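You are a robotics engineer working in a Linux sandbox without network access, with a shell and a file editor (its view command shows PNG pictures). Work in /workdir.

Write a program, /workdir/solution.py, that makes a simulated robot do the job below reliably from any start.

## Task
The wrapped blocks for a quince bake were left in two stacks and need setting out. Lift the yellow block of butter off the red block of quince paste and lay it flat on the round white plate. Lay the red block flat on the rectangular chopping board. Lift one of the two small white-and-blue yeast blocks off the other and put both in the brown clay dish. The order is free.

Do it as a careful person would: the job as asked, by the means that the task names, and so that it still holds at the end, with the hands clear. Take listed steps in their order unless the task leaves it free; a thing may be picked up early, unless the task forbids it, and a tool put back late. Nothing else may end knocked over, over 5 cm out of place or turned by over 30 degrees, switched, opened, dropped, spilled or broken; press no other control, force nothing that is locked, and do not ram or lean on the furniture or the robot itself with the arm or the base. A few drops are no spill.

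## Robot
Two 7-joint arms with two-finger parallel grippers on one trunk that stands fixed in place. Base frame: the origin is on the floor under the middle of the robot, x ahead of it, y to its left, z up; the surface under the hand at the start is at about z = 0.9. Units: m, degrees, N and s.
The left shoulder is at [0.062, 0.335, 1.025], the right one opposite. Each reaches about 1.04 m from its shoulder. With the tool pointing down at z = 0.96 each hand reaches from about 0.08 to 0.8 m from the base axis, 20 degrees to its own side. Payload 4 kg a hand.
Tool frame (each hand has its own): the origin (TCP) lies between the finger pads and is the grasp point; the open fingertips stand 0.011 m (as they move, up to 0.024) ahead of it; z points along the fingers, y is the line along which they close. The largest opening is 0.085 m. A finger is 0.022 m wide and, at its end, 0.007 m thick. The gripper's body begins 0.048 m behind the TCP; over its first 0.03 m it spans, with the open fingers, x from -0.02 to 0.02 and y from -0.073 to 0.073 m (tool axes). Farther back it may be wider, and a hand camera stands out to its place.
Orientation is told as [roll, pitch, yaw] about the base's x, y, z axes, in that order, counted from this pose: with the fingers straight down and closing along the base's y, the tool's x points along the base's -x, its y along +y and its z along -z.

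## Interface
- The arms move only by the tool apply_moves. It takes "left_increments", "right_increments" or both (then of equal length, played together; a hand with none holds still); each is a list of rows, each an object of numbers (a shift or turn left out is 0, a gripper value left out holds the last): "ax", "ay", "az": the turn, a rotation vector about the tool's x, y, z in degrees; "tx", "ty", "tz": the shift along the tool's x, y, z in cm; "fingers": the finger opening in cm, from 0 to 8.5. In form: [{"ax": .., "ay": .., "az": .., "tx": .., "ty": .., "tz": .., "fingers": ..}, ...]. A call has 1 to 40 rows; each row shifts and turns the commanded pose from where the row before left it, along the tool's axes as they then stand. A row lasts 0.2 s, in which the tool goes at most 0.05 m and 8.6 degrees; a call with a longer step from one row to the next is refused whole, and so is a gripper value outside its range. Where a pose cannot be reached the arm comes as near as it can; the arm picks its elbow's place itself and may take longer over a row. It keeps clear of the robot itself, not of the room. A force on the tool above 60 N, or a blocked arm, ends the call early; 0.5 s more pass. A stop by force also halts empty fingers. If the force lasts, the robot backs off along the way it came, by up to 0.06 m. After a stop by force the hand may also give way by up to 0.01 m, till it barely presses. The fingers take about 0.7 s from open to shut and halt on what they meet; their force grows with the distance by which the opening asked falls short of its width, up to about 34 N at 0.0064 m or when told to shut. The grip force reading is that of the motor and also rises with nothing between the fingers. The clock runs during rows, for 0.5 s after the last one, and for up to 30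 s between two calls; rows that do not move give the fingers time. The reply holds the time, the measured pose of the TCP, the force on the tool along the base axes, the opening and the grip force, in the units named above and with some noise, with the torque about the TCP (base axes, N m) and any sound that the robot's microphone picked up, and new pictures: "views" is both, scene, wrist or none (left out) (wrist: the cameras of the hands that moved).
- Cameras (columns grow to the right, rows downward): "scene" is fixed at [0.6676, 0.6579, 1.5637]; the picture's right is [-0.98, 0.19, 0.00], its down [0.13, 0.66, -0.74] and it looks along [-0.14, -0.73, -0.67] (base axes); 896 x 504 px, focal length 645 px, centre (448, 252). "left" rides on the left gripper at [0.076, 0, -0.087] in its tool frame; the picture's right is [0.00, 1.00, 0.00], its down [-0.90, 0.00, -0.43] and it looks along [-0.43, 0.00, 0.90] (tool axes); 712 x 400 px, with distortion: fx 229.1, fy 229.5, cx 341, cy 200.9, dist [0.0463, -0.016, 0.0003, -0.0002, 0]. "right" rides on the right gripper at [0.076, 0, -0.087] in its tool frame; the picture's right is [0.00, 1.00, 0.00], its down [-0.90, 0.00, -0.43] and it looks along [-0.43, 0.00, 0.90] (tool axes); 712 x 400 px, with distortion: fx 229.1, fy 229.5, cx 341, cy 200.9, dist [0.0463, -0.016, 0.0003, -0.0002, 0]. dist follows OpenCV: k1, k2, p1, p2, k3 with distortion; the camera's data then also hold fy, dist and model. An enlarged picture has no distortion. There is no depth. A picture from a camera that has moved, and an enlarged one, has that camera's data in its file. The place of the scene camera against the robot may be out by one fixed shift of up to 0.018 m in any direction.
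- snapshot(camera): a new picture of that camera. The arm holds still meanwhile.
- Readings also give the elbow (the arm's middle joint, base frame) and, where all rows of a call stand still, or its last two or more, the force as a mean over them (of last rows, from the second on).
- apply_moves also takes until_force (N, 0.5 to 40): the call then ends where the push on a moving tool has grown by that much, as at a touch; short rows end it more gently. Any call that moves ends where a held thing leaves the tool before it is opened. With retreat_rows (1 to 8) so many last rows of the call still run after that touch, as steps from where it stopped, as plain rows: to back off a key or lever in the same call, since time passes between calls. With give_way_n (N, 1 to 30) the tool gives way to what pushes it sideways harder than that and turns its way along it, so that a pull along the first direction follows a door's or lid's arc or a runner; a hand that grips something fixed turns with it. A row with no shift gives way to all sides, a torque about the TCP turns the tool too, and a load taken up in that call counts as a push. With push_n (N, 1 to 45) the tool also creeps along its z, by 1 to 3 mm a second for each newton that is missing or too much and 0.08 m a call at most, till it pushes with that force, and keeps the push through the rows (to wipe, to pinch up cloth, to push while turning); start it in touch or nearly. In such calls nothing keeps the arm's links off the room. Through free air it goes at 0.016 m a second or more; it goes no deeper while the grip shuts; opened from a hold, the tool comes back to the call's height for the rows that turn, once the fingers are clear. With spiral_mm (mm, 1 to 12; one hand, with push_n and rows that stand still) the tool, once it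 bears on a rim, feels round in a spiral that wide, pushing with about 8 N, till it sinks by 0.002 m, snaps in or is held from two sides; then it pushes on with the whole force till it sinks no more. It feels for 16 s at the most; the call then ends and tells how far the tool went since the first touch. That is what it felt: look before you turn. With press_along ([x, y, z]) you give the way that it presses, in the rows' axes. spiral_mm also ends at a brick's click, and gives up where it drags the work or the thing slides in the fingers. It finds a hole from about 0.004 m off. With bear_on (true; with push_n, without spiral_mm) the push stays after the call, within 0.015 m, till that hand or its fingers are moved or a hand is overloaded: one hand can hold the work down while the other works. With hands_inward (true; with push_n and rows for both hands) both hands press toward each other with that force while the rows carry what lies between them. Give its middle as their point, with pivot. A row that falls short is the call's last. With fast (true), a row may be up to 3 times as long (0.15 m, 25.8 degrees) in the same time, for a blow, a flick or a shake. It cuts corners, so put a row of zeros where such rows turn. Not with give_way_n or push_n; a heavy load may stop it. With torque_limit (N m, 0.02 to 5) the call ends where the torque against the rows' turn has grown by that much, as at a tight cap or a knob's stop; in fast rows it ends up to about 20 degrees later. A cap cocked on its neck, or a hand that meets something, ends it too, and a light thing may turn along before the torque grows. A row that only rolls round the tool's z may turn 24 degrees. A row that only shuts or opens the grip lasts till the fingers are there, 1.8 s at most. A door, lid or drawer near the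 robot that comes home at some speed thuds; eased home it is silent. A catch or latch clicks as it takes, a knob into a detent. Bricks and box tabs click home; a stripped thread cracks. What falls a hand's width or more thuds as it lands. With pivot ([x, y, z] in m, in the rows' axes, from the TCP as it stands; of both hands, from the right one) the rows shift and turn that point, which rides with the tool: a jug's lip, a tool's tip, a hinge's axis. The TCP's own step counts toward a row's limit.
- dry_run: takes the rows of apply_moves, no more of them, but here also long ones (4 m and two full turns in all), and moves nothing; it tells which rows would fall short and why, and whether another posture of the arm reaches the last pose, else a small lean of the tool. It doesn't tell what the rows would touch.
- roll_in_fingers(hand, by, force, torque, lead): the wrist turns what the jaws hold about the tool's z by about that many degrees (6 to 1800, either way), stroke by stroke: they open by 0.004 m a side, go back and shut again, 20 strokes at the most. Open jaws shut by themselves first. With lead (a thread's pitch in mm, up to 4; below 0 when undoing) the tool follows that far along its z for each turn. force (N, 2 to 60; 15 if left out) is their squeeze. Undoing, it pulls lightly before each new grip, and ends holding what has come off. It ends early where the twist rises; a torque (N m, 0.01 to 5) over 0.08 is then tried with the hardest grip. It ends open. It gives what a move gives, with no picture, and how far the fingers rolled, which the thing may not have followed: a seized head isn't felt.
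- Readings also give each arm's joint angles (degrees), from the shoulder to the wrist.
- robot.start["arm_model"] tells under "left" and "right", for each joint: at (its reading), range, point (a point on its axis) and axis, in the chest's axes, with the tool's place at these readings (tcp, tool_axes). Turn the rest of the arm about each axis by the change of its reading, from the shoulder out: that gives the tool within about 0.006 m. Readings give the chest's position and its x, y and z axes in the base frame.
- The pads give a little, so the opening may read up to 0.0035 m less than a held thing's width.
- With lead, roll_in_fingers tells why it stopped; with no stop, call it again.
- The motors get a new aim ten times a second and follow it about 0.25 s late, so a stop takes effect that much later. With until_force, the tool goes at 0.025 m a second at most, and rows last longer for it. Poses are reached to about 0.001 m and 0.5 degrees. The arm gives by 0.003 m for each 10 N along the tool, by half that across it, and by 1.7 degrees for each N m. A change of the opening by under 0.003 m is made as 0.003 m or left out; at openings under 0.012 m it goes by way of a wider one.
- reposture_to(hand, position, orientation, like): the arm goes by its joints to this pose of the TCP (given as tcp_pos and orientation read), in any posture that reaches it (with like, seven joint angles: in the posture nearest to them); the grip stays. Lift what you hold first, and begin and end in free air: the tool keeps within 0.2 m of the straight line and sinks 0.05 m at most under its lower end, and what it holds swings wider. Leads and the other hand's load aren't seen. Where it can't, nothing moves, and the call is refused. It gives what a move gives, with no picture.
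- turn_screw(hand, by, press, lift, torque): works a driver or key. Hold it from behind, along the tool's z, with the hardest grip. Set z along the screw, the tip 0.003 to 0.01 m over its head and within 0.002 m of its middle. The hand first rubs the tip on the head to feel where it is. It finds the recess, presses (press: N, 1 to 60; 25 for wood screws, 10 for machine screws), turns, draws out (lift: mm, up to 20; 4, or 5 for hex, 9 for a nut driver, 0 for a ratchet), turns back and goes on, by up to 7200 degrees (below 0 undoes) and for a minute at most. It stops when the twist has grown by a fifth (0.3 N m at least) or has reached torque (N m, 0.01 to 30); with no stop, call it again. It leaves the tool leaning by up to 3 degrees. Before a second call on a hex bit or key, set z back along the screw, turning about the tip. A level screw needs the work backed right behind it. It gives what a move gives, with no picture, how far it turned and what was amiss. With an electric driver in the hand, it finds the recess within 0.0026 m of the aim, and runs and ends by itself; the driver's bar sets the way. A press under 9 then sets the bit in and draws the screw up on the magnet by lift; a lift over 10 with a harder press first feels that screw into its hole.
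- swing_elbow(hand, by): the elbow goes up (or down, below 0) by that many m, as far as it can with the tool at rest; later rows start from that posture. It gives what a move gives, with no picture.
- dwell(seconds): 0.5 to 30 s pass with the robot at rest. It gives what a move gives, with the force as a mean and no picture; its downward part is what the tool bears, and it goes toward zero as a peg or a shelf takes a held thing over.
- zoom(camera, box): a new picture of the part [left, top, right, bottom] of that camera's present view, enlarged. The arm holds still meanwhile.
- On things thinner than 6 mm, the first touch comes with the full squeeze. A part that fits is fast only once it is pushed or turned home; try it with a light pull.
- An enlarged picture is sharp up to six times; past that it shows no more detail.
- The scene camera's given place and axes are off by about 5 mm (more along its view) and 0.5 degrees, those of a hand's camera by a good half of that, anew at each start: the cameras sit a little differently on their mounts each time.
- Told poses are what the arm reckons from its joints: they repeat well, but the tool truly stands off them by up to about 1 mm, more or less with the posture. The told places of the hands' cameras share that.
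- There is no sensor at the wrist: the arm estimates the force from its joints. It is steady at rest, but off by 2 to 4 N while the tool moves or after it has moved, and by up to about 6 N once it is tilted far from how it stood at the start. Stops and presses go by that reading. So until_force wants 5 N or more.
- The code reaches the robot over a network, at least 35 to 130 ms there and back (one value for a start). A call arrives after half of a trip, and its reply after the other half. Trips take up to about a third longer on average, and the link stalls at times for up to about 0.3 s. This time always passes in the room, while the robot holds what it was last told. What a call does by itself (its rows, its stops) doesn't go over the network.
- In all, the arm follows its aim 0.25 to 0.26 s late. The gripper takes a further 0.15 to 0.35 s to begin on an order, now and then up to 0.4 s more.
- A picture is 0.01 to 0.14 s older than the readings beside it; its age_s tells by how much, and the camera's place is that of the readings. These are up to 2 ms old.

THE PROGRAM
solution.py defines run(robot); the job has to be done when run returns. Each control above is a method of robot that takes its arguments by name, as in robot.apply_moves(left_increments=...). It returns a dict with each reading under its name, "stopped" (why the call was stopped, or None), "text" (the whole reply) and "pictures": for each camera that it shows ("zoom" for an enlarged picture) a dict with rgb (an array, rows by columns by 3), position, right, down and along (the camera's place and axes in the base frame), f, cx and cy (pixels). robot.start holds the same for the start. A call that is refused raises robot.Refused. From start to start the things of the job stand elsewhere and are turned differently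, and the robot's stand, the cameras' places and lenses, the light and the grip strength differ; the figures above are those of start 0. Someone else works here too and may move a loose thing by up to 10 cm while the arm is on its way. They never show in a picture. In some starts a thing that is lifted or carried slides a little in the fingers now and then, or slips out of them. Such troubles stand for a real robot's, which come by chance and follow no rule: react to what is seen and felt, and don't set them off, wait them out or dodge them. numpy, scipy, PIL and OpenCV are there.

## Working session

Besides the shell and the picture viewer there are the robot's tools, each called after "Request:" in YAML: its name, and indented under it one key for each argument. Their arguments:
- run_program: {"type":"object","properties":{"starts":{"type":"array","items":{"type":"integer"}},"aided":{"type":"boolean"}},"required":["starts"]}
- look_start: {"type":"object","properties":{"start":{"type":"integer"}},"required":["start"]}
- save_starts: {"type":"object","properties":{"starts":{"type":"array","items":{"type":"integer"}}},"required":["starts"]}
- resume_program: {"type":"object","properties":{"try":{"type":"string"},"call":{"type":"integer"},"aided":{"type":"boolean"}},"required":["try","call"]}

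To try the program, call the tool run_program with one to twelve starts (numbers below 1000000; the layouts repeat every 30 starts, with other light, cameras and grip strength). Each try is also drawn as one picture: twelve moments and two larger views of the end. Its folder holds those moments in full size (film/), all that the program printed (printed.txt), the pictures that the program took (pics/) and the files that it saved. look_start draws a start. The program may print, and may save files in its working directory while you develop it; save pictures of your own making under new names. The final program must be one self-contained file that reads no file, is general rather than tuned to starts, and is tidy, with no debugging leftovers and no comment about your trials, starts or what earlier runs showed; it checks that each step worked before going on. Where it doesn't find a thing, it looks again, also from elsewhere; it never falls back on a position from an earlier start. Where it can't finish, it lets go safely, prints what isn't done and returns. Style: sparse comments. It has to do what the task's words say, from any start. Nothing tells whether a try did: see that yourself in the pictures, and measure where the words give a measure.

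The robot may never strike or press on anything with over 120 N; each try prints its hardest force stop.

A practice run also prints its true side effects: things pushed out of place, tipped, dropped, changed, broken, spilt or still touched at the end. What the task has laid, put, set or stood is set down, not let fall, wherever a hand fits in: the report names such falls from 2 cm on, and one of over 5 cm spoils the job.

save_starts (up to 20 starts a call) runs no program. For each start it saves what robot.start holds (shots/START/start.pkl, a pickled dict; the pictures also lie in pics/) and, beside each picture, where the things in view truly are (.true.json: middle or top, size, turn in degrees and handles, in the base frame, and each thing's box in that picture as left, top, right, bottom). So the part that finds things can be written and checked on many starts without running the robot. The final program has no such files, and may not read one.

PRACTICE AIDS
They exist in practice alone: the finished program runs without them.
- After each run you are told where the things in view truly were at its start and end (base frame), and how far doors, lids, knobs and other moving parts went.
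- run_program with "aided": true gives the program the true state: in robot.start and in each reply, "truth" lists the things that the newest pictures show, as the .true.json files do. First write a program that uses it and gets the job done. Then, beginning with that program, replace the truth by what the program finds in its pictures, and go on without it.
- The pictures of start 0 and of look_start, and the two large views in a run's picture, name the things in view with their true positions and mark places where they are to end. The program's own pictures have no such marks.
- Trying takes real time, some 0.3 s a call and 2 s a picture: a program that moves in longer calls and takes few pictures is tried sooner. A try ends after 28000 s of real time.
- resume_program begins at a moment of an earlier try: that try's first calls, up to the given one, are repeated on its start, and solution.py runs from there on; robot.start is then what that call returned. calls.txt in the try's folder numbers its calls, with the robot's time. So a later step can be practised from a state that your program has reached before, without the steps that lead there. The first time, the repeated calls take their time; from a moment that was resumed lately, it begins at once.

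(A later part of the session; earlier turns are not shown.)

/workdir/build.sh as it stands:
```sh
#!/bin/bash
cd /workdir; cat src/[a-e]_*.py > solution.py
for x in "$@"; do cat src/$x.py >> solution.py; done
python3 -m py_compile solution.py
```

Request:
run_program:
  starts: [130,131,132,133,134,135,136,137,138,139]

```text
start 130: the program ran to its end; ended at 245 s after 175 calls; force stops 0; side effects: none; picture: runs/020_start130/film.png
truly, at the start (base frame, m): butter pack middle [0.55, 0.157, 0.97], turned -90.0 degrees; dessert plate top [0.495, 0.543, 0.904], turned -89.0 degrees; quince paste pack middle [0.55, 0.157, 0.925], turned 0.0 degrees; wooden board middle [0.78, 0.157, 0.909], turned -90.0 degrees; yeast pack middle [0.55, -0.003, 0.952], turned -90.0 degrees; clay dish top [0.505, -0.273, 0.906], turned 110.0 degrees; yeast pack middle [0.55, -0.003, 0.917], turned -90.0 degrees; clay dish middle [0.505, -0.273, 0.921], turned 110.0 degrees; dessert plate middle [0.495, 0.543, 0.91], turned -89.0 degrees
truly, at the end (base frame, m): butter pack middle [0.495, 0.545, 0.929], turned 15.0 degrees; dessert plate top [0.495, 0.543, 0.904], turned -89.0 degrees; quince paste pack middle [0.781, 0.158, 0.943], turned 0.0 degrees; wooden board middle [0.78, 0.157, 0.909], turned -90.0 degrees; yeast pack middle [0.527, -0.281, 0.923], turned -100.0 degrees; clay dish top [0.505, -0.273, 0.906], turned 110.0 degrees; yeast pack middle [0.481, -0.273, 0.923], turned 170.0 degrees; clay dish middle [0.505, -0.273, 0.921], turned 110.0 degrees
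truly, parts that move: wide top drawer slides from 0 (shut) to 400 (open) mm: 0 at the start, 0 to 0 on the way, 0 at the end; soap pump slides from 0 (shut) to 18 (open) mm: -0 at the start, -0 to -0 on the way, -0 at the end; wide middle drawer slides from 0 (shut) to 400 (open) mm: 0 at the start, 0 to 0 on the way, 0 at the end; front right burner knob turns from 0 (shut) to 170 (open) degrees: 0 at the start, 0 to 0 on the way, 0 at the end; water filter lever turns from 0 (shut) to 80 (open) degrees: 0 at the start, 0 to 0 on the way, 0 at the end
butter: it has slipped out
butter: it has slipped out
second yeast: it has slipped out
All four blocks are set out.

start 131: the program ran to its end; ended at 144 s after 110 calls; force stops 0; side effects: none; picture: runs/020_start131/film.png
truly, at the start (base frame, m): butter pack middle [0.45, 0.057, 0.97], turned -90.0 degrees; dessert plate top [0.47, 0.392, 0.904], turned -143.0 degrees; quince paste pack middle [0.45, 0.057, 0.925], turned 0.0 degrees; wooden board middle [0.68, 0.057, 0.909], turned -90.0 degrees; yeast pack middle [0.45, -0.103, 0.952], turned -90.0 degrees; clay dish top [0.468, -0.286, 0.906], turned 169.0 degrees; yeast pack middle [0.45, -0.103, 0.917], turned -90.0 degrees; clay dish middle [0.468, -0.286, 0.921], turned 169.0 degrees; dessert plate middle [0.47, 0.392, 0.91], turned -143.0 degrees; soap pump middle [0.804, -0.183, 1.054], slid to -0.0 (shut 0.0, open 0.018); soap dispenser middle [0.814, -0.179, 0.961], turned -70.0 degrees; water filter lever middle [0.801, -0.39, 1.183], turned to 0.0 degrees (shut 0.0, open 80.0); oil cruet middle [0.815, -0.287, 0.977], turned -90.0 degrees
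truly, at the end (base frame, m): butter pack middle [0.469, 0.391, 0.929], turned 30.0 degrees; dessert plate top [0.47, 0.392, 0.904], turned -143.0 degrees; quince paste pack middle [0.681, 0.058, 0.943], turned 0.0 degrees; wooden board middle [0.68, 0.057, 0.909], turned -90.0 degrees; yeast pack middle [0.489, -0.291, 0.923], turned -100.0 degrees; clay dish top [0.468, -0.286, 0.906], turned 169.0 degrees; yeast pack middle [0.442, -0.282, 0.923], turned -100.0 degrees; water filter lever middle [0.801, -0.39, 1.183], turned to 0.0 degrees (shut 0.0, open 80.0); clay dish middle [0.468, -0.286, 0.921], turned 169.0 degrees; dessert plate middle [0.47, 0.392, 0.91], turned -143.0 degrees; serving spoon middle [0.624, 0.632, 1.066], turned -119.0 degrees; whisk middle [0.678, 0.655, 1.084], turned -14.0 degrees; nylon turner middle [0.607, 0.663, 1.035], turned -179.0 degrees
truly, parts that move: soap pump slides from 0 (shut) to 18 (open) mm: -0 at the start, -0 to -0 on the way, -0 at the end; water filter lever turns from 0 (shut) to 80 (open) degrees: 0 at the start, 0 to 0 on the way, 0 at the end; tap lever turns from 0 (shut) to 28 (open) degrees: -0 at the start, -0 to -0 on the way, -0 at the end; tap temperature collar turns from 0 (shut) to 60 (open) degrees: 0 at the start, 0 to 0 on the way, 0 at the end
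All four blocks are set out.

start 132: the program ran to its end; ended at 138 s after 112 calls; force stops 0; side effects: none; picture: runs/020_start132/film.png
truly, at the start (base frame, m): butter pack middle [0.608, -0.01, 0.97], turned -90.0 degrees; dessert plate top [0.624, 0.318, 0.904], turned 129.0 degrees; quince paste pack middle [0.608, -0.01, 0.925], turned 0.0 degrees; wooden board middle [0.838, -0.01, 0.909], turned -90.0 degrees; yeast pack middle [0.608, -0.17, 0.952], turned -90.0 degrees; clay dish top [0.782, -0.27, 0.906], turned -73.0 degrees; yeast pack middle [0.608, -0.17, 0.917], turned -90.0 degrees; dessert plate middle [0.624, 0.318, 0.91], turned 129.0 degrees
truly, at the end (base frame, m): butter pack middle [0.623, 0.319, 0.929], turned -15.0 degrees; dessert plate top [0.624, 0.318, 0.904], turned 129.0 degrees; quince paste pack middle [0.837, -0.011, 0.943], turned 0.0 degrees; wooden board middle [0.838, -0.01, 0.909], turned -90.0 degrees; yeast pack middle [0.803, -0.273, 0.923], turned -90.0 degrees; clay dish top [0.782, -0.27, 0.906], turned -73.0 degrees; yeast pack middle [0.755, -0.27, 0.923], turned -90.0 degrees; serving spoon middle [0.724, 0.532, 1.066], turned -119.0 degrees; nylon turner middle [0.707, 0.563, 1.035], turned -179.0 degrees; ladle middle [0.727, 0.59, 1.052], turned 118.0 degrees; dessert plate middle [0.624, 0.318, 0.91], turned 129.0 degrees
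truly, parts that move: wide top drawer slides from 0 (shut) to 400 (open) mm: 0 at the start, 0 to 0 on the way, 0 at the end; soap pump slides from 0 (shut) to 18 (open) mm: -0 at the start, -0 to -0 on the way, -0 at the end; wide middle drawer slides from 0 (shut) to 400 (open) mm: 0 at the start, 0 to 0 on the way, 0 at the end
All four blocks are set out.

start 133: the program ran to its end; ended at 206 s after 170 calls; force stops 0; side effects: none; picture: runs/020_start133/film.png
truly, at the start (base frame, m): butter pack middle [0.46, 0.09, 0.97], turned -90.0 degrees; dessert plate top [0.548, 0.379, 0.904], turned 97.0 degrees; quince paste pack middle [0.46, 0.09, 0.925], turned 0.0 degrees; wooden board middle [0.695, 0.068, 0.909], turned -15.0 degrees; yeast pack middle [0.46, -0.07, 0.952], turned -90.0 degrees; clay dish top [0.459, -0.287, 0.906], turned -54.0 degrees; yeast pack middle [0.46, -0.07, 0.917], turned -90.0 degrees; dessert plate middle [0.548, 0.379, 0.91], turned 97.0 degrees; clay dish middle [0.459, -0.287, 0.921], turned -54.0 degrees; wide top drawer middle [0.609, 0.345, 0.734], slid to 0.0 (shut 0.0, open 0.4)
truly, at the end (base frame, m): butter pack middle [0.548, 0.378, 0.929], turned 15.0 degrees; dessert plate top [0.548, 0.379, 0.904], turned 97.0 degrees; quince paste pack middle [0.696, 0.066, 0.943], turned -15.0 degrees; wooden board middle [0.695, 0.068, 0.909], turned -15.0 degrees; yeast pack middle [0.484, -0.286, 0.923], turned -100.0 degrees; clay dish top [0.459, -0.287, 0.906], turned -54.0 degrees; yeast pack middle [0.441, -0.279, 0.923], turned 170.0 degrees; clay dish middle [0.459, -0.287, 0.921], turned -54.0 degrees; water filter lever middle [0.851, -0.39, 1.183], turned to 0.0 degrees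 (shut 0.0, open 80.0); dessert plate middle [0.548, 0.379, 0.91], turned 97.0 degrees
truly, parts that move: wide top drawer slides from 0 (shut) to 400 (open) mm: 0 at the start, 0 to 0 on the way, 0 at the end; water filter lever turns from 0 (shut) to 80 (open) degrees: 0 at the start, 0 to 0 on the way, 0 at the end; soap pump slides from 0 (shut) to 18 (open) mm: -0 at the start, -0 to -0 on the way, -0 at the end; wide middle drawer slides from 0 (shut) to 400 (open) mm: 0 at the start, 0 to 0 on the way, 0 at the end; narrow cupboard door turns from 0 (shut) to 100 (open) degrees: 0 at the start, 0 to 0 on the way, 0 at the end
first yeast: it has slipped out
second yeast: it has slipped out
second yeast: it has slipped out
All four blocks are set out.

start 134: the program ran to its end; ended at 164 s after 125 calls; force stops 0; side effects: none; picture: runs/020_start134/film.png
truly, at the start (base frame, m): butter pack middle [0.45, 0.191, 0.97], turned -90.0 degrees; dessert plate top [0.423, 0.461, 0.904], turned -30.0 degrees; quince paste pack middle [0.45, 0.191, 0.925], turned 0.0 degrees; wooden board middle [0.68, 0.191, 0.909], turned -90.0 degrees; yeast pack middle [0.45, 0.031, 0.952], turned -90.0 degrees; clay dish top [0.61, -0.14, 0.906], turned -82.0 degrees; yeast pack middle [0.45, 0.031, 0.917], turned -90.0 degrees; clay dish middle [0.61, -0.14, 0.921], turned -82.0 degrees; soap pump middle [0.804, -0.049, 1.054], slid to -0.0 (shut 0.0, open 0.018); soap dispenser middle [0.814, -0.045, 0.961], turned -70.0 degrees; dessert plate middle [0.423, 0.461, 0.91], turned -30.0 degrees; oil cruet middle [0.815, -0.153, 0.977], turned -90.0 degrees
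truly, at the end (base frame, m): butter pack middle [0.423, 0.461, 0.929], turned 0.0 degrees; dessert plate top [0.423, 0.461, 0.904], turned -30.0 degrees; quince paste pack middle [0.681, 0.192, 0.943], turned 0.0 degrees; wooden board middle [0.68, 0.191, 0.909], turned -90.0 degrees; yeast pack middle [0.632, -0.137, 0.923], turned -170.0 degrees; clay dish top [0.61, -0.14, 0.906], turned -82.0 degrees; yeast pack middle [0.585, -0.145, 0.923], turned -170.0 degrees; serving spoon middle [0.624, 0.582, 1.066], turned -119.0 degrees; nylon turner middle [0.607, 0.613, 1.035], turned -179.0 degrees; whisk middle [0.678, 0.605, 1.084], turned -14.0 degrees; ladle middle [0.627, 0.64, 1.052], turned 118.0 degrees; dessert plate middle [0.423, 0.461, 0.91], turned -30.0 degrees
truly, parts that move: soap pump slides from 0 (shut) to 18 (open) mm: -0 at the start, -0 to -0 on the way, -0 at the end; wide top drawer slides from 0 (shut) to 400 (open) mm: 0 at the start, 0 to 0 on the way, 0 at the end; front right burner knob turns from 0 (shut) to 170 (open) degrees: 0 at the start, 0 to 0 on the way, 0 at the end; wide middle drawer slides from 0 (shut) to 400 (open) mm: 0 at the start, 0 to 0 on the way, 0 at the end
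second yeast: it is not where it was
All four blocks are set out.

start 135: the program ran to its end; ended at 160 s after 114 calls; force stops 0; side effects: none; picture: runs/020_start135/film.png
truly, at the start (base frame, m): butter pack middle [0.446, -0.01, 0.97], turned -90.0 degrees; dessert plate top [0.451, 0.323, 0.904], turned -86.0 degrees; quince paste pack middle [0.446, -0.01, 0.925], turned 0.0 degrees; wooden board middle [0.74, 0.196, 0.909], turned -128.0 degrees; yeast pack middle [0.446, -0.17, 0.952], turned -90.0 degrees; clay dish top [0.56, -0.372, 0.906], turned 90.0 degrees; yeast pack middle [0.446, -0.17, 0.917], turned -90.0 degrees; dessert plate middle [0.451, 0.323, 0.91], turned -86.0 degrees; clay dish middle [0.56, -0.372, 0.921], turned 90.0 degrees; wide top drawer middle [0.609, 0.245, 0.734], slid to 0.0 (shut 0.0, open 0.4); soap dispenser middle [0.81, -0.246, 0.961], turned -70.0 degrees; serving spoon middle [0.674, 0.532, 1.066], turned -119.0 degrees
truly, at the end (base frame, m): butter pack middle [0.451, 0.32, 0.929], turned 15.0 degrees; dessert plate top [0.451, 0.323, 0.904], turned -86.0 degrees; quince paste pack middle [0.738, 0.193, 0.943], turned -38.0 degrees; wooden board middle [0.74, 0.196, 0.909], turned -128.0 degrees; yeast pack middle [0.583, -0.37, 0.923], turned -90.0 degrees; clay dish top [0.56, -0.372, 0.906], turned 90.0 degrees; yeast pack middle [0.534, -0.371, 0.923], turned -89.0 degrees; serving spoon middle [0.674, 0.532, 1.066], turned -119.0 degrees; nylon turner middle [0.657, 0.563, 1.035], turned -179.0 degrees; ladle middle [0.677, 0.59, 1.052], turned 118.0 degrees; dessert plate middle [0.451, 0.323, 0.91], turned -86.0 degrees; whisk middle [0.728, 0.555, 1.084], turned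 -14.0 degrees; clay dish middle [0.56, -0.372, 0.921], turned 90.0 degrees; soap pump middle [0.8, -0.25, 1.054], slid to -0.0 (shut 0.0, open 0.018)
truly, parts that move: wide top drawer slides from 0 (shut) to 400 (open) mm: 0 at the start, 0 to 0 on the way, 0 at the end; soap pump slides from 0 (shut) to 18 (open) mm: -0 at the start, -0 to -0 on the way, -0 at the end; wide middle drawer slides from 0 (shut) to 400 (open) mm: 0 at the start, 0 to 0 on the way, 0 at the end
All four blocks are set out.

start 136: the program ran to its end; ended at 177 s after 139 calls; force stops 0; side effects: none; picture: runs/020_start136/film.png
truly, at the start (base frame, m): butter pack middle [0.55, 0.08, 0.97], turned -90.0 degrees; dessert plate top [0.718, 0.375, 0.904], turned -112.0 degrees; quince paste pack middle [0.55, 0.08, 0.925], turned 0.0 degrees; wooden board middle [0.761, 0.073, 0.909], turned -90.0 degrees; yeast pack middle [0.55, -0.08, 0.952], turned -90.0 degrees; clay dish top [0.537, -0.198, 0.906], turned 79.0 degrees; yeast pack middle [0.55, -0.08, 0.917], turned -90.0 degrees; clay dish middle [0.537, -0.198, 0.921], turned 79.0 degrees; dessert plate middle [0.718, 0.375, 0.91], turned -112.0 degrees
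truly, at the end (base frame, m): butter pack middle [0.717, 0.375, 0.926], turned 0.0 degrees; dessert plate top [0.718, 0.375, 0.904], turned -112.0 degrees; quince paste pack middle [0.762, 0.073, 0.943], turned 0.0 degrees; wooden board middle [0.761, 0.073, 0.909], turned -90.0 degrees; yeast pack middle [0.557, -0.189, 0.923], turned -60.0 degrees; clay dish top [0.537, -0.198, 0.906], turned 79.0 degrees; yeast pack middle [0.517, -0.213, 0.923], turned -150.0 degrees; clay dish middle [0.537, -0.198, 0.921], turned 79.0 degrees; serving spoon middle [0.724, 0.582, 1.066], turned -119.0 degrees
truly, parts that move: wide top drawer slides from 0 (shut) to 400 (open) mm: 0 at the start, 0 to 0 on the way, 0 at the end; soap pump slides from 0 (shut) to 18 (open) mm: -0 at the start, -0 to -0 on the way, -0 at the end; wide middle drawer slides from 0 (shut) to 400 (open) mm: 0 at the start, 0 to 0 on the way, 0 at the end
first yeast: it has slipped out
first yeast: it is not where it was
All four blocks are set out.

start 137: the program ran to its end; ended at 175 s after 128 calls; force stops 0; side effects: none; picture: runs/020_start137/film.png
truly, at the start (base frame, m): butter pack middle [0.5, 0.203, 0.97], turned -90.0 degrees; dessert plate top [0.472, 0.482, 0.904], turned -131.0 degrees; quince paste pack middle [0.5, 0.203, 0.925], turned 0.0 degrees; wooden board middle [0.708, 0.161, 0.909], turned 0.0 degrees; yeast pack middle [0.5, 0.043, 0.952], turned -90.0 degrees; clay dish top [0.5, -0.259, 0.906], turned 23.0 degrees; yeast pack middle [0.5, 0.043, 0.917], turned -90.0 degrees; clay dish middle [0.5, -0.259, 0.921], turned 23.0 degrees; dessert plate middle [0.472, 0.482, 0.91], turned -131.0 degrees
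truly, at the end (base frame, m): butter pack middle [0.469, 0.485, 0.929], turned 0.0 degrees; dessert plate top [0.472, 0.482, 0.904], turned -131.0 degrees; quince paste pack middle [0.708, 0.163, 0.943], turned 0.0 degrees; wooden board middle [0.708, 0.161, 0.909], turned 0.0 degrees; yeast pack middle [0.524, -0.257, 0.923], turned 180.0 degrees; clay dish top [0.5, -0.259, 0.906], turned 23.0 degrees; yeast pack middle [0.48, -0.258, 0.923], turned -180.0 degrees; clay dish middle [0.5, -0.259, 0.921], turned 23.0 degrees; water filter lever middle [0.851, -0.44, 1.183], turned to 0.0 degrees (shut 0.0, open 80.0); serving spoon middle [0.674, 0.582, 1.066], turned -119.0 degrees; dessert plate middle [0.472, 0.482, 0.91], turned -131.0 degrees; nylon turner middle [0.657, 0.613, 1.035], turned -179.0 degrees; ladle middle [0.677, 0.64, 1.052], turned 118.0 degrees; whisk middle [0.728, 0.605, 1.084], turned -14.0 degrees
truly, parts that move: water filter lever turns from 0 (shut) to 80 (open) degrees: 0 at the start, 0 to 0 on the way, 0 at the end; wide top drawer slides from 0 (shut) to 400 (open) mm: 0 at the start, 0 to 0 on the way, 0 at the end; soap pump slides from 0 (shut) to 18 (open) mm: -0 at the start, -0 to -0 on the way, -0 at the end; wide middle drawer slides from 0 (shut) to 400 (open) mm: 0 at the start, 0 to 0 on the way, 0 at the end; front right burner knob turns from 0 (shut) to 170 (open) degrees: 0 at the start, 0 to 0 on the way, 0 at the end
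first yeast: it has slipped out
All four blocks are set out.

start 138: the program ran to its end; ended at 174 s after 134 calls; force stops 0; side effects: none; picture: runs/020_start138/film.png
truly, at the start (base frame, m): butter pack middle [0.5, 0.002, 0.97], turned -90.0 degrees; dessert plate top [0.623, 0.375, 0.904], turned -80.0 degrees; quince paste pack middle [0.5, 0.002, 0.925], turned 0.0 degrees; wooden board middle [0.68, 0.107, 0.909], turned -88.0 degrees; yeast pack middle [0.5, -0.158, 0.952], turned -90.0 degrees; clay dish top [0.694, -0.263, 0.906], turned -131.0 degrees; yeast pack middle [0.5, -0.158, 0.917], turned -90.0 degrees; dessert plate middle [0.623, 0.375, 0.91], turned -80.0 degrees; clay dish middle [0.694, -0.263, 0.921], turned -131.0 degrees; soap pump middle [0.854, -0.238, 1.054], slid to -0.0 (shut 0.0, open 0.018)
truly, at the end (base frame, m): butter pack middle [0.625, 0.374, 0.929], turned 0.0 degrees; dessert plate top [0.623, 0.375, 0.904], turned -80.0 degrees; quince paste pack middle [0.68, 0.105, 0.943], turned 2.0 degrees; wooden board middle [0.68, 0.107, 0.909], turned -88.0 degrees; yeast pack middle [0.717, -0.259, 0.923], turned -90.0 degrees; clay dish top [0.694, -0.263, 0.906], turned -131.0 degrees; yeast pack middle [0.668, -0.26, 0.923], turned -90.0 degrees; serving spoon middle [0.674, 0.582, 1.066], turned -119.0 degrees; nylon turner middle [0.657, 0.613, 1.035], turned -179.0 degrees; dessert plate middle [0.623, 0.375, 0.91], turned -80.0 degrees; ladle middle [0.677, 0.64, 1.052], turned 118.0 degrees; whisk middle [0.728, 0.605, 1.084], turned -14.0 degrees
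truly, parts that move: soap pump slides from 0 (shut) to 18 (open) mm: -0 at the start, -0 to -0 on the way, -0 at the end; wide top drawer slides from 0 (shut) to 400 (open) mm: 0 at the start, 0 to 0 on the way, 0 at the end; wide middle drawer slides from 0 (shut) to 400 (open) mm: 0 at the start, 0 to 0 on the way, 0 at the end; tap lever turns from 0 (shut) to 28 (open) degrees: -0 at the start, -0 to -0 on the way, -0 at the end
first yeast: it has slipped out
All four blocks are set out.

start 139: the program ran to its end; ended at 162 s after 114 calls; force stops 0; side effects: none; picture: runs/020_start139/film.png
truly, at the start (base frame, m): butter pack middle [0.5, 0.227, 0.97], turned -90.0 degrees; dessert plate top [0.642, 0.402, 0.904], turned 94.0 degrees; quince paste pack middle [0.5, 0.227, 0.925], turned 0.0 degrees; wooden board middle [0.71, 0.184, 0.909], turned 179.0 degrees; yeast pack middle [0.5, 0.067, 0.952], turned -90.0 degrees; clay dish top [0.577, -0.232, 0.906], turned 84.0 degrees; yeast pack middle [0.5, 0.067, 0.917], turned -90.0 degrees; clay dish middle [0.577, -0.232, 0.921], turned 84.0 degrees; dessert plate middle [0.642, 0.402, 0.91], turned 94.0 degrees
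truly, at the end (base frame, m): butter pack middle [0.643, 0.403, 0.929], turned 0.0 degrees; dessert plate top [0.642, 0.402, 0.904], turned 94.0 degrees; quince paste pack middle [0.711, 0.184, 0.943], turned 0.0 degrees; wooden board middle [0.71, 0.184, 0.909], turned 179.0 degrees; yeast pack middle [0.603, -0.231, 0.923], turned -180.0 degrees; clay dish top [0.577, -0.232, 0.906], turned 84.0 degrees; yeast pack middle [0.555, -0.231, 0.923], turned -180.0 degrees; water filter lever middle [0.851, -0.44, 1.183], turned to 0.0 degrees (shut 0.0, open 80.0); serving spoon middle [0.674, 0.582, 1.066], turned -119.0 degrees; nylon turner middle [0.657, 0.613, 1.035], turned -179.0 degrees; clay dish middle [0.577, -0.232, 0.921], turned 84.0 degrees; ladle middle [0.677, 0.64, 1.052], turned 118.0 degrees; whisk middle [0.728, 0.605, 1.084], turned -14.0 degrees
truly, parts that move: water filter lever turns from 0 (shut) to 80 (open) degrees: 0 at the start, 0 to 0 on the way, 0 at the end; wide top drawer slides from 0 (shut) to 400 (open) mm: 0 at the start, 0 to 0 on the way, 0 at the end; soap pump slides from 0 (shut) to 18 (open) mm: -0 at the start, -0 to -0 on the way, -0 at the end; wide middle drawer slides from 0 (shut) to 400 (open) mm: 0 at the start, 0 to 0 on the way, 0 at the end
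All four blocks are set out.
```

```bash
cd /workdir && ls runs/020_start130; head -c 2500 runs/020_start130/calls.txt; echo; grep -n -i "left the tool\|slip" runs/020_*/calls.txt | cut -c1-300
```

```text
calls.txt
film
film.png
pics
printed.txt
solution.py
1 5.6 s apply_moves
2 11.2 s apply_moves
3 11.3 s zoom
4 11.5 s zoom
5 17.3 s apply_moves
6 17.5 s zoom
7 19.3 s apply_moves
8 19.4 s zoom
9 20.6 s apply_moves
10 23.3 s apply_moves
11 23.4 s zoom
12 24.3 s apply_moves
13 26.9 s apply_moves
14 27.1 s zoom
15 28.6 s apply_moves
16 30.8 s apply_moves
17 32.4 s apply_moves
18 32.5 s zoom
19 34.9 s apply_moves
20 36.1 s apply_moves
21 37.8 s apply_moves
22 39.0 s apply_moves
23 40.9 s apply_moves
24 41.1 s zoom
25 42.5 s apply_moves
26 42.6 s zoom
27 43.9 s apply_moves
28 47.0 s apply_moves
29 47.1 s zoom
30 48.0 s apply_moves
31 50.6 s apply_moves
32 50.8 s zoom
33 52.2 s apply_moves
34 53.7 s apply_moves
35 55.1 s apply_moves
36 57.3 s apply_moves
37 58.9 s apply_moves
38 59.0 s zoom
39 60.5 s apply_moves
40 61.8 s apply_moves
41 63.9 s apply_moves
42 65.2 s apply_moves
43 67.4 s apply_moves
44 67.5 s zoom
45 69.6 s apply_moves
46 76.2 s reposture_to
47 78.0 s apply_moves
48 78.2 s zoom
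49 79.4 s apply_moves
50 82.1 s apply_moves
51 82.2 s zoom
52 83.1 s apply_moves
53 85.7 s apply_moves
54 85.8 s zoom
55 87.1 s apply_moves
56 88.5 s apply_moves
57 89.9 s apply_moves
58 92.0 s apply_moves
59 93.7 s apply_moves
60 93.8 s zoom
61 97.2 s apply_moves
62 97.3 s zoom
63 98.2 s apply_moves
64 100.4 s apply_moves
65 102.0 s apply_moves
66 102.2 s zoom
67 103.4 s apply_moves
68 105.0 s apply_moves
69 106.4 s apply_moves
70 107.9 s apply_moves
71 108.0 s zoom
72 109.3 s apply_moves
73 109.4 s zoom
74 112.4 s apply_moves
75 112.5 s zoom
76 113.7 s apply_moves
77 113.8 s zoom
78 115.0 s apply_moves
79 116.8 s apply_moves
80 116.9 s zoom
81 117.8 s apply_moves
82 120.9 s apply_moves
83 121.0 s zoom
84 122.5 s apply_moves
85 123.9 s apply_moves
86 125.5 s apply_moves
87 125.8 s zoom
88 129.4 s apply_moves
89 129.5 s zoom
90 130.4 s apply_moves
91 132.0 s apply_moves
92 134.3 s apply_moves
93 134.4 s zoom
94 135.8 s apply_moves
95 138.2 s apply_moves
96 139.4 s apply_moves
97 140.9 s apply_moves
98 141.0 s zoom
99 142.8 s apply_moves
100 143.0 s zoom
101 146.2 s apply_moves
102 149.7 s apply_moves
103 149.8 s zoom
104 151.8 s apply_moves
105 151.9 s zoom
106 153.7 s apply_moves
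107 155.6 s apply_moves
108 155.7 s zoom
109 156.6 s apply_moves
110 158.9 s apply_moves
111 159.0 s zoom
112 161.2 s apply_moves
113 161.3 s zoom
114 164.4 s apply_moves
115 164.5 s zoom
116 165.4 s apply_moves
117 168.4 s apply_moves
118 170.8 s apply_moves
119 170.9 s zoom
120 172.2 s apply_moves
121 173.9 s apply_moves
122 175.2 s apply_moves
12
```

View /workdir/runs/020_start130/film.png

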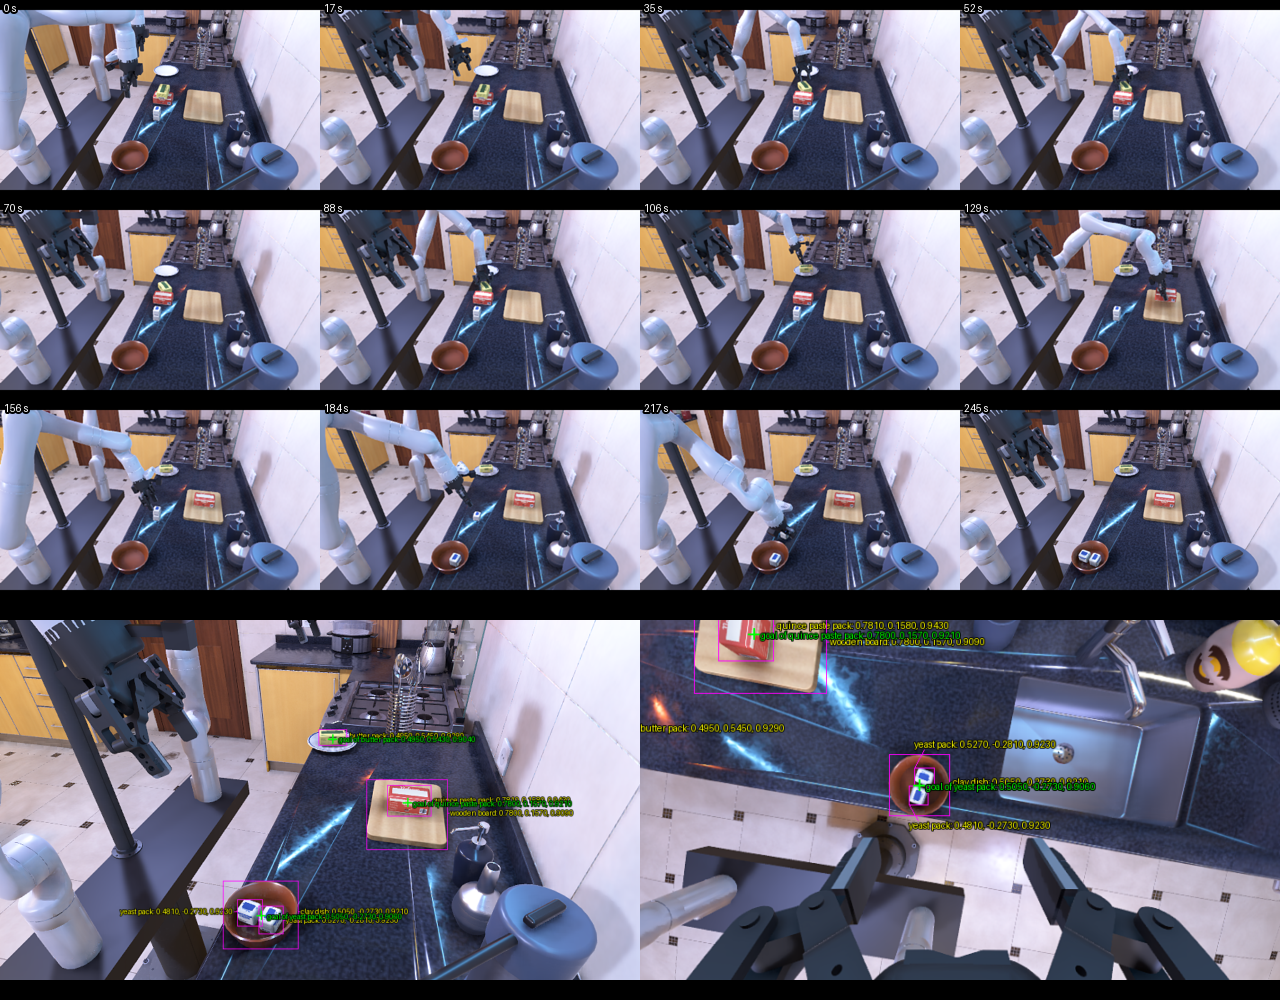

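```bash
cd /workdir && ./build.sh z_debug
```

```text
(no output)
```

Request:
run_program:
  starts: [130,133,137,138]
  aided: true

```text
start 130: the program ran to its end; ended at 178 s after 133 calls; force stops 0; side effects: none; picture: runs/021_start130/film.png
truly, at the start (base frame, m): butter pack middle [0.55, 0.157, 0.97], turned -90.0 degrees; dessert plate top [0.495, 0.543, 0.904], turned -89.0 degrees; quince paste pack middle [0.55, 0.157, 0.925], turned 0.0 degrees; wooden board middle [0.78, 0.157, 0.909], turned -90.0 degrees; yeast pack middle [0.55, -0.003, 0.952], turned -90.0 degrees; clay dish top [0.505, -0.273, 0.906], turned 110.0 degrees; yeast pack middle [0.55, -0.003, 0.917], turned -90.0 degrees; clay dish middle [0.505, -0.273, 0.921], turned 110.0 degrees; dessert plate middle [0.495, 0.543, 0.91], turned -89.0 degrees
truly, at the end (base frame, m): butter pack middle [0.494, 0.544, 0.929], turned 15.0 degrees; dessert plate top [0.495, 0.543, 0.904], turned -89.0 degrees; quince paste pack middle [0.779, 0.159, 0.943], turned 0.0 degrees; wooden board middle [0.78, 0.157, 0.909], turned -90.0 degrees; yeast pack middle [0.528, -0.281, 0.923], turned -100.0 degrees; clay dish top [0.505, -0.273, 0.906], turned 110.0 degrees; yeast pack middle [0.482, -0.274, 0.926], turned -15.0 degrees; clay dish middle [0.505, -0.273, 0.921], turned 110.0 degrees
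truly, parts that move: wide top drawer slides from 0 (shut) to 400 (open) mm: 0 at the start, 0 to 0 on the way, 0 at the end; soap pump slides from 0 (shut) to 18 (open) mm: -0 at the start, -0 to -0 on the way, -0 at the end; front right burner knob turns from 0 (shut) to 170 (open) degrees: 0 at the start, 0 to 0 on the way, 0 at the end; wide middle drawer slides from 0 (shut) to 400 (open) mm: 0 at the start, 0 to 0 on the way, 0 at the end; water filter lever turns from 0 (shut) to 80 (open) degrees: 0 at the start, 0 to 0 on the way, 0 at the end
second yeast: it has slipped out
All four blocks are set out.

start 133: the program ran to its end; ended at 190 s after 157 calls; force stops 0; side effects: none; picture: runs/021_start133/film.png
truly, at the start (base frame, m): butter pack middle [0.46, 0.09, 0.97], turned -90.0 degrees; dessert plate top [0.548, 0.379, 0.904], turned 97.0 degrees; quince paste pack middle [0.46, 0.09, 0.925], turned 0.0 degrees; wooden board middle [0.695, 0.068, 0.909], turned -15.0 degrees; yeast pack middle [0.46, -0.07, 0.952], turned -90.0 degrees; clay dish top [0.459, -0.287, 0.906], turned -54.0 degrees; yeast pack middle [0.46, -0.07, 0.917], turned -90.0 degrees; dessert plate middle [0.548, 0.379, 0.91], turned 97.0 degrees; clay dish middle [0.459, -0.287, 0.921], turned -54.0 degrees; wide top drawer middle [0.609, 0.345, 0.734], slid to 0.0 (shut 0.0, open 0.4)
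truly, at the end (base frame, m): butter pack middle [0.548, 0.377, 0.929], turned 15.0 degrees; dessert plate top [0.548, 0.379, 0.904], turned 97.0 degrees; quince paste pack middle [0.696, 0.065, 0.943], turned -15.0 degrees; wooden board middle [0.695, 0.068, 0.909], turned -15.0 degrees; yeast pack middle [0.482, -0.285, 0.923], turned -100.0 degrees; clay dish top [0.459, -0.287, 0.906], turned -54.0 degrees; yeast pack middle [0.438, -0.278, 0.923], turned -100.0 degrees; clay dish middle [0.459, -0.287, 0.921], turned -54.0 degrees; water filter lever middle [0.851, -0.39, 1.183], turned to 0.0 degrees (shut 0.0, open 80.0); dessert plate middle [0.548, 0.379, 0.91], turned 97.0 degrees
truly, parts that move: wide top drawer slides from 0 (shut) to 400 (open) mm: 0 at the start, 0 to 0 on the way, 0 at the end; water filter lever turns from 0 (shut) to 80 (open) degrees: 0 at the start, 0 to 0 on the way, 0 at the end; soap pump slides from 0 (shut) to 18 (open) mm: -0 at the start, -0 to -0 on the way, -0 at the end; wide middle drawer slides from 0 (shut) to 400 (open) mm: 0 at the start, 0 to 0 on the way, 0 at the end
quince: it has slipped out
quince: it has slipped out
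All four blocks are set out.

start 137: the program ran to its end; ended at 193 s after 160 calls; force stops 0; side effects: none; picture: runs/021_start137/film.png
truly, at the start (base frame, m): butter pack middle [0.5, 0.203, 0.97], turned -90.0 degrees; dessert plate top [0.472, 0.482, 0.904], turned -131.0 degrees; quince paste pack middle [0.5, 0.203, 0.925], turned 0.0 degrees; wooden board middle [0.708, 0.161, 0.909], turned 0.0 degrees; yeast pack middle [0.5, 0.043, 0.952], turned -90.0 degrees; clay dish top [0.5, -0.259, 0.906], turned 23.0 degrees; yeast pack middle [0.5, 0.043, 0.917], turned -90.0 degrees; clay dish middle [0.5, -0.259, 0.921], turned 23.0 degrees; dessert plate middle [0.472, 0.482, 0.91], turned -131.0 degrees
truly, at the end (base frame, m): butter pack middle [0.47, 0.484, 0.929], turned 0.0 degrees; dessert plate top [0.471, 0.482, 0.904], turned -131.0 degrees; quince paste pack middle [0.709, 0.163, 0.943], turned 0.0 degrees; wooden board middle [0.709, 0.161, 0.909], turned 0.0 degrees; yeast pack middle [0.524, -0.257, 0.923], turned -180.0 degrees; clay dish top [0.5, -0.259, 0.906], turned 23.0 degrees; yeast pack middle [0.476, -0.257, 0.923], turned 180.0 degrees; clay dish middle [0.5, -0.259, 0.921], turned 23.0 degrees; water filter lever middle [0.851, -0.44, 1.183], turned to 0.0 degrees (shut 0.0, open 80.0); serving spoon middle [0.674, 0.582, 1.066], turned -119.0 degrees; dessert plate middle [0.471, 0.482, 0.91], turned -131.0 degrees; nylon turner middle [0.657, 0.613, 1.035], turned -179.0 degrees; ladle middle [0.677, 0.64, 1.052], turned 118.0 degrees; whisk middle [0.728, 0.605, 1.084], turned -14.0 degrees
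truly, parts that move: water filter lever turns from 0 (shut) to 80 (open) degrees: 0 at the start, 0 to 0 on the way, 0 at the end; wide top drawer slides from 0 (shut) to 400 (open) mm: 0 at the start, 0 to 0 on the way, 0 at the end; soap pump slides from 0 (shut) to 18 (open) mm: -0 at the start, -0 to -0 on the way, -0 at the end; wide middle drawer slides from 0 (shut) to 400 (open) mm: 0 at the start, 0 to 0 on the way, 0 at the end; front right burner knob turns from 0 (shut) to 170 (open) degrees: 0 at the start, 0 to 0 on the way, 0 at the end
quince: it did not come to rest on the board
quince: it is not where it was
All four blocks are set out.

start 138: the program ran to its end; ended at 176 s after 134 calls; force stops 0; side effects: none; picture: runs/021_start138/film.png
truly, at the start (base frame, m): butter pack middle [0.5, 0.002, 0.97], turned -90.0 degrees; dessert plate top [0.623, 0.375, 0.904], turned -80.0 degrees; quince paste pack middle [0.5, 0.002, 0.925], turned 0.0 degrees; wooden board middle [0.68, 0.107, 0.909], turned -88.0 degrees; yeast pack middle [0.5, -0.158, 0.952], turned -90.0 degrees; clay dish top [0.694, -0.263, 0.906], turned -131.0 degrees; yeast pack middle [0.5, -0.158, 0.917], turned -90.0 degrees; dessert plate middle [0.623, 0.375, 0.91], turned -80.0 degrees; clay dish middle [0.694, -0.263, 0.921], turned -131.0 degrees; soap pump middle [0.854, -0.238, 1.054], slid to -0.0 (shut 0.0, open 0.018)
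truly, at the end (base frame, m): butter pack middle [0.624, 0.375, 0.929], turned 0.0 degrees; dessert plate top [0.623, 0.375, 0.904], turned -80.0 degrees; quince paste pack middle [0.681, 0.105, 0.943], turned 2.0 degrees; wooden board middle [0.68, 0.107, 0.909], turned -88.0 degrees; yeast pack middle [0.717, -0.26, 0.923], turned -90.0 degrees; clay dish top [0.694, -0.263, 0.906], turned -131.0 degrees; yeast pack middle [0.672, -0.259, 0.923], turned -90.0 degrees; serving spoon middle [0.674, 0.582, 1.066], turned -119.0 degrees; nylon turner middle [0.657, 0.613, 1.035], turned -179.0 degrees; dessert plate middle [0.623, 0.375, 0.91], turned -80.0 degrees; ladle middle [0.677, 0.64, 1.052], turned 118.0 degrees; whisk middle [0.728, 0.605, 1.084], turned -14.0 degrees
truly, parts that move: soap pump slides from 0 (shut) to 18 (open) mm: -0 at the start, -0 to -0 on the way, -0 at the end; wide top drawer slides from 0 (shut) to 400 (open) mm: 0 at the start, 0 to 0 on the way, 0 at the end; wide middle drawer slides from 0 (shut) to 400 (open) mm: 0 at the start, 0 to 0 on the way, 0 at the end; tap lever turns from 0 (shut) to 28 (open) degrees: -0 at the start, -0 to -0 on the way, -0 at the end
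second yeast: it has slipped out
All four blocks are set out.
```

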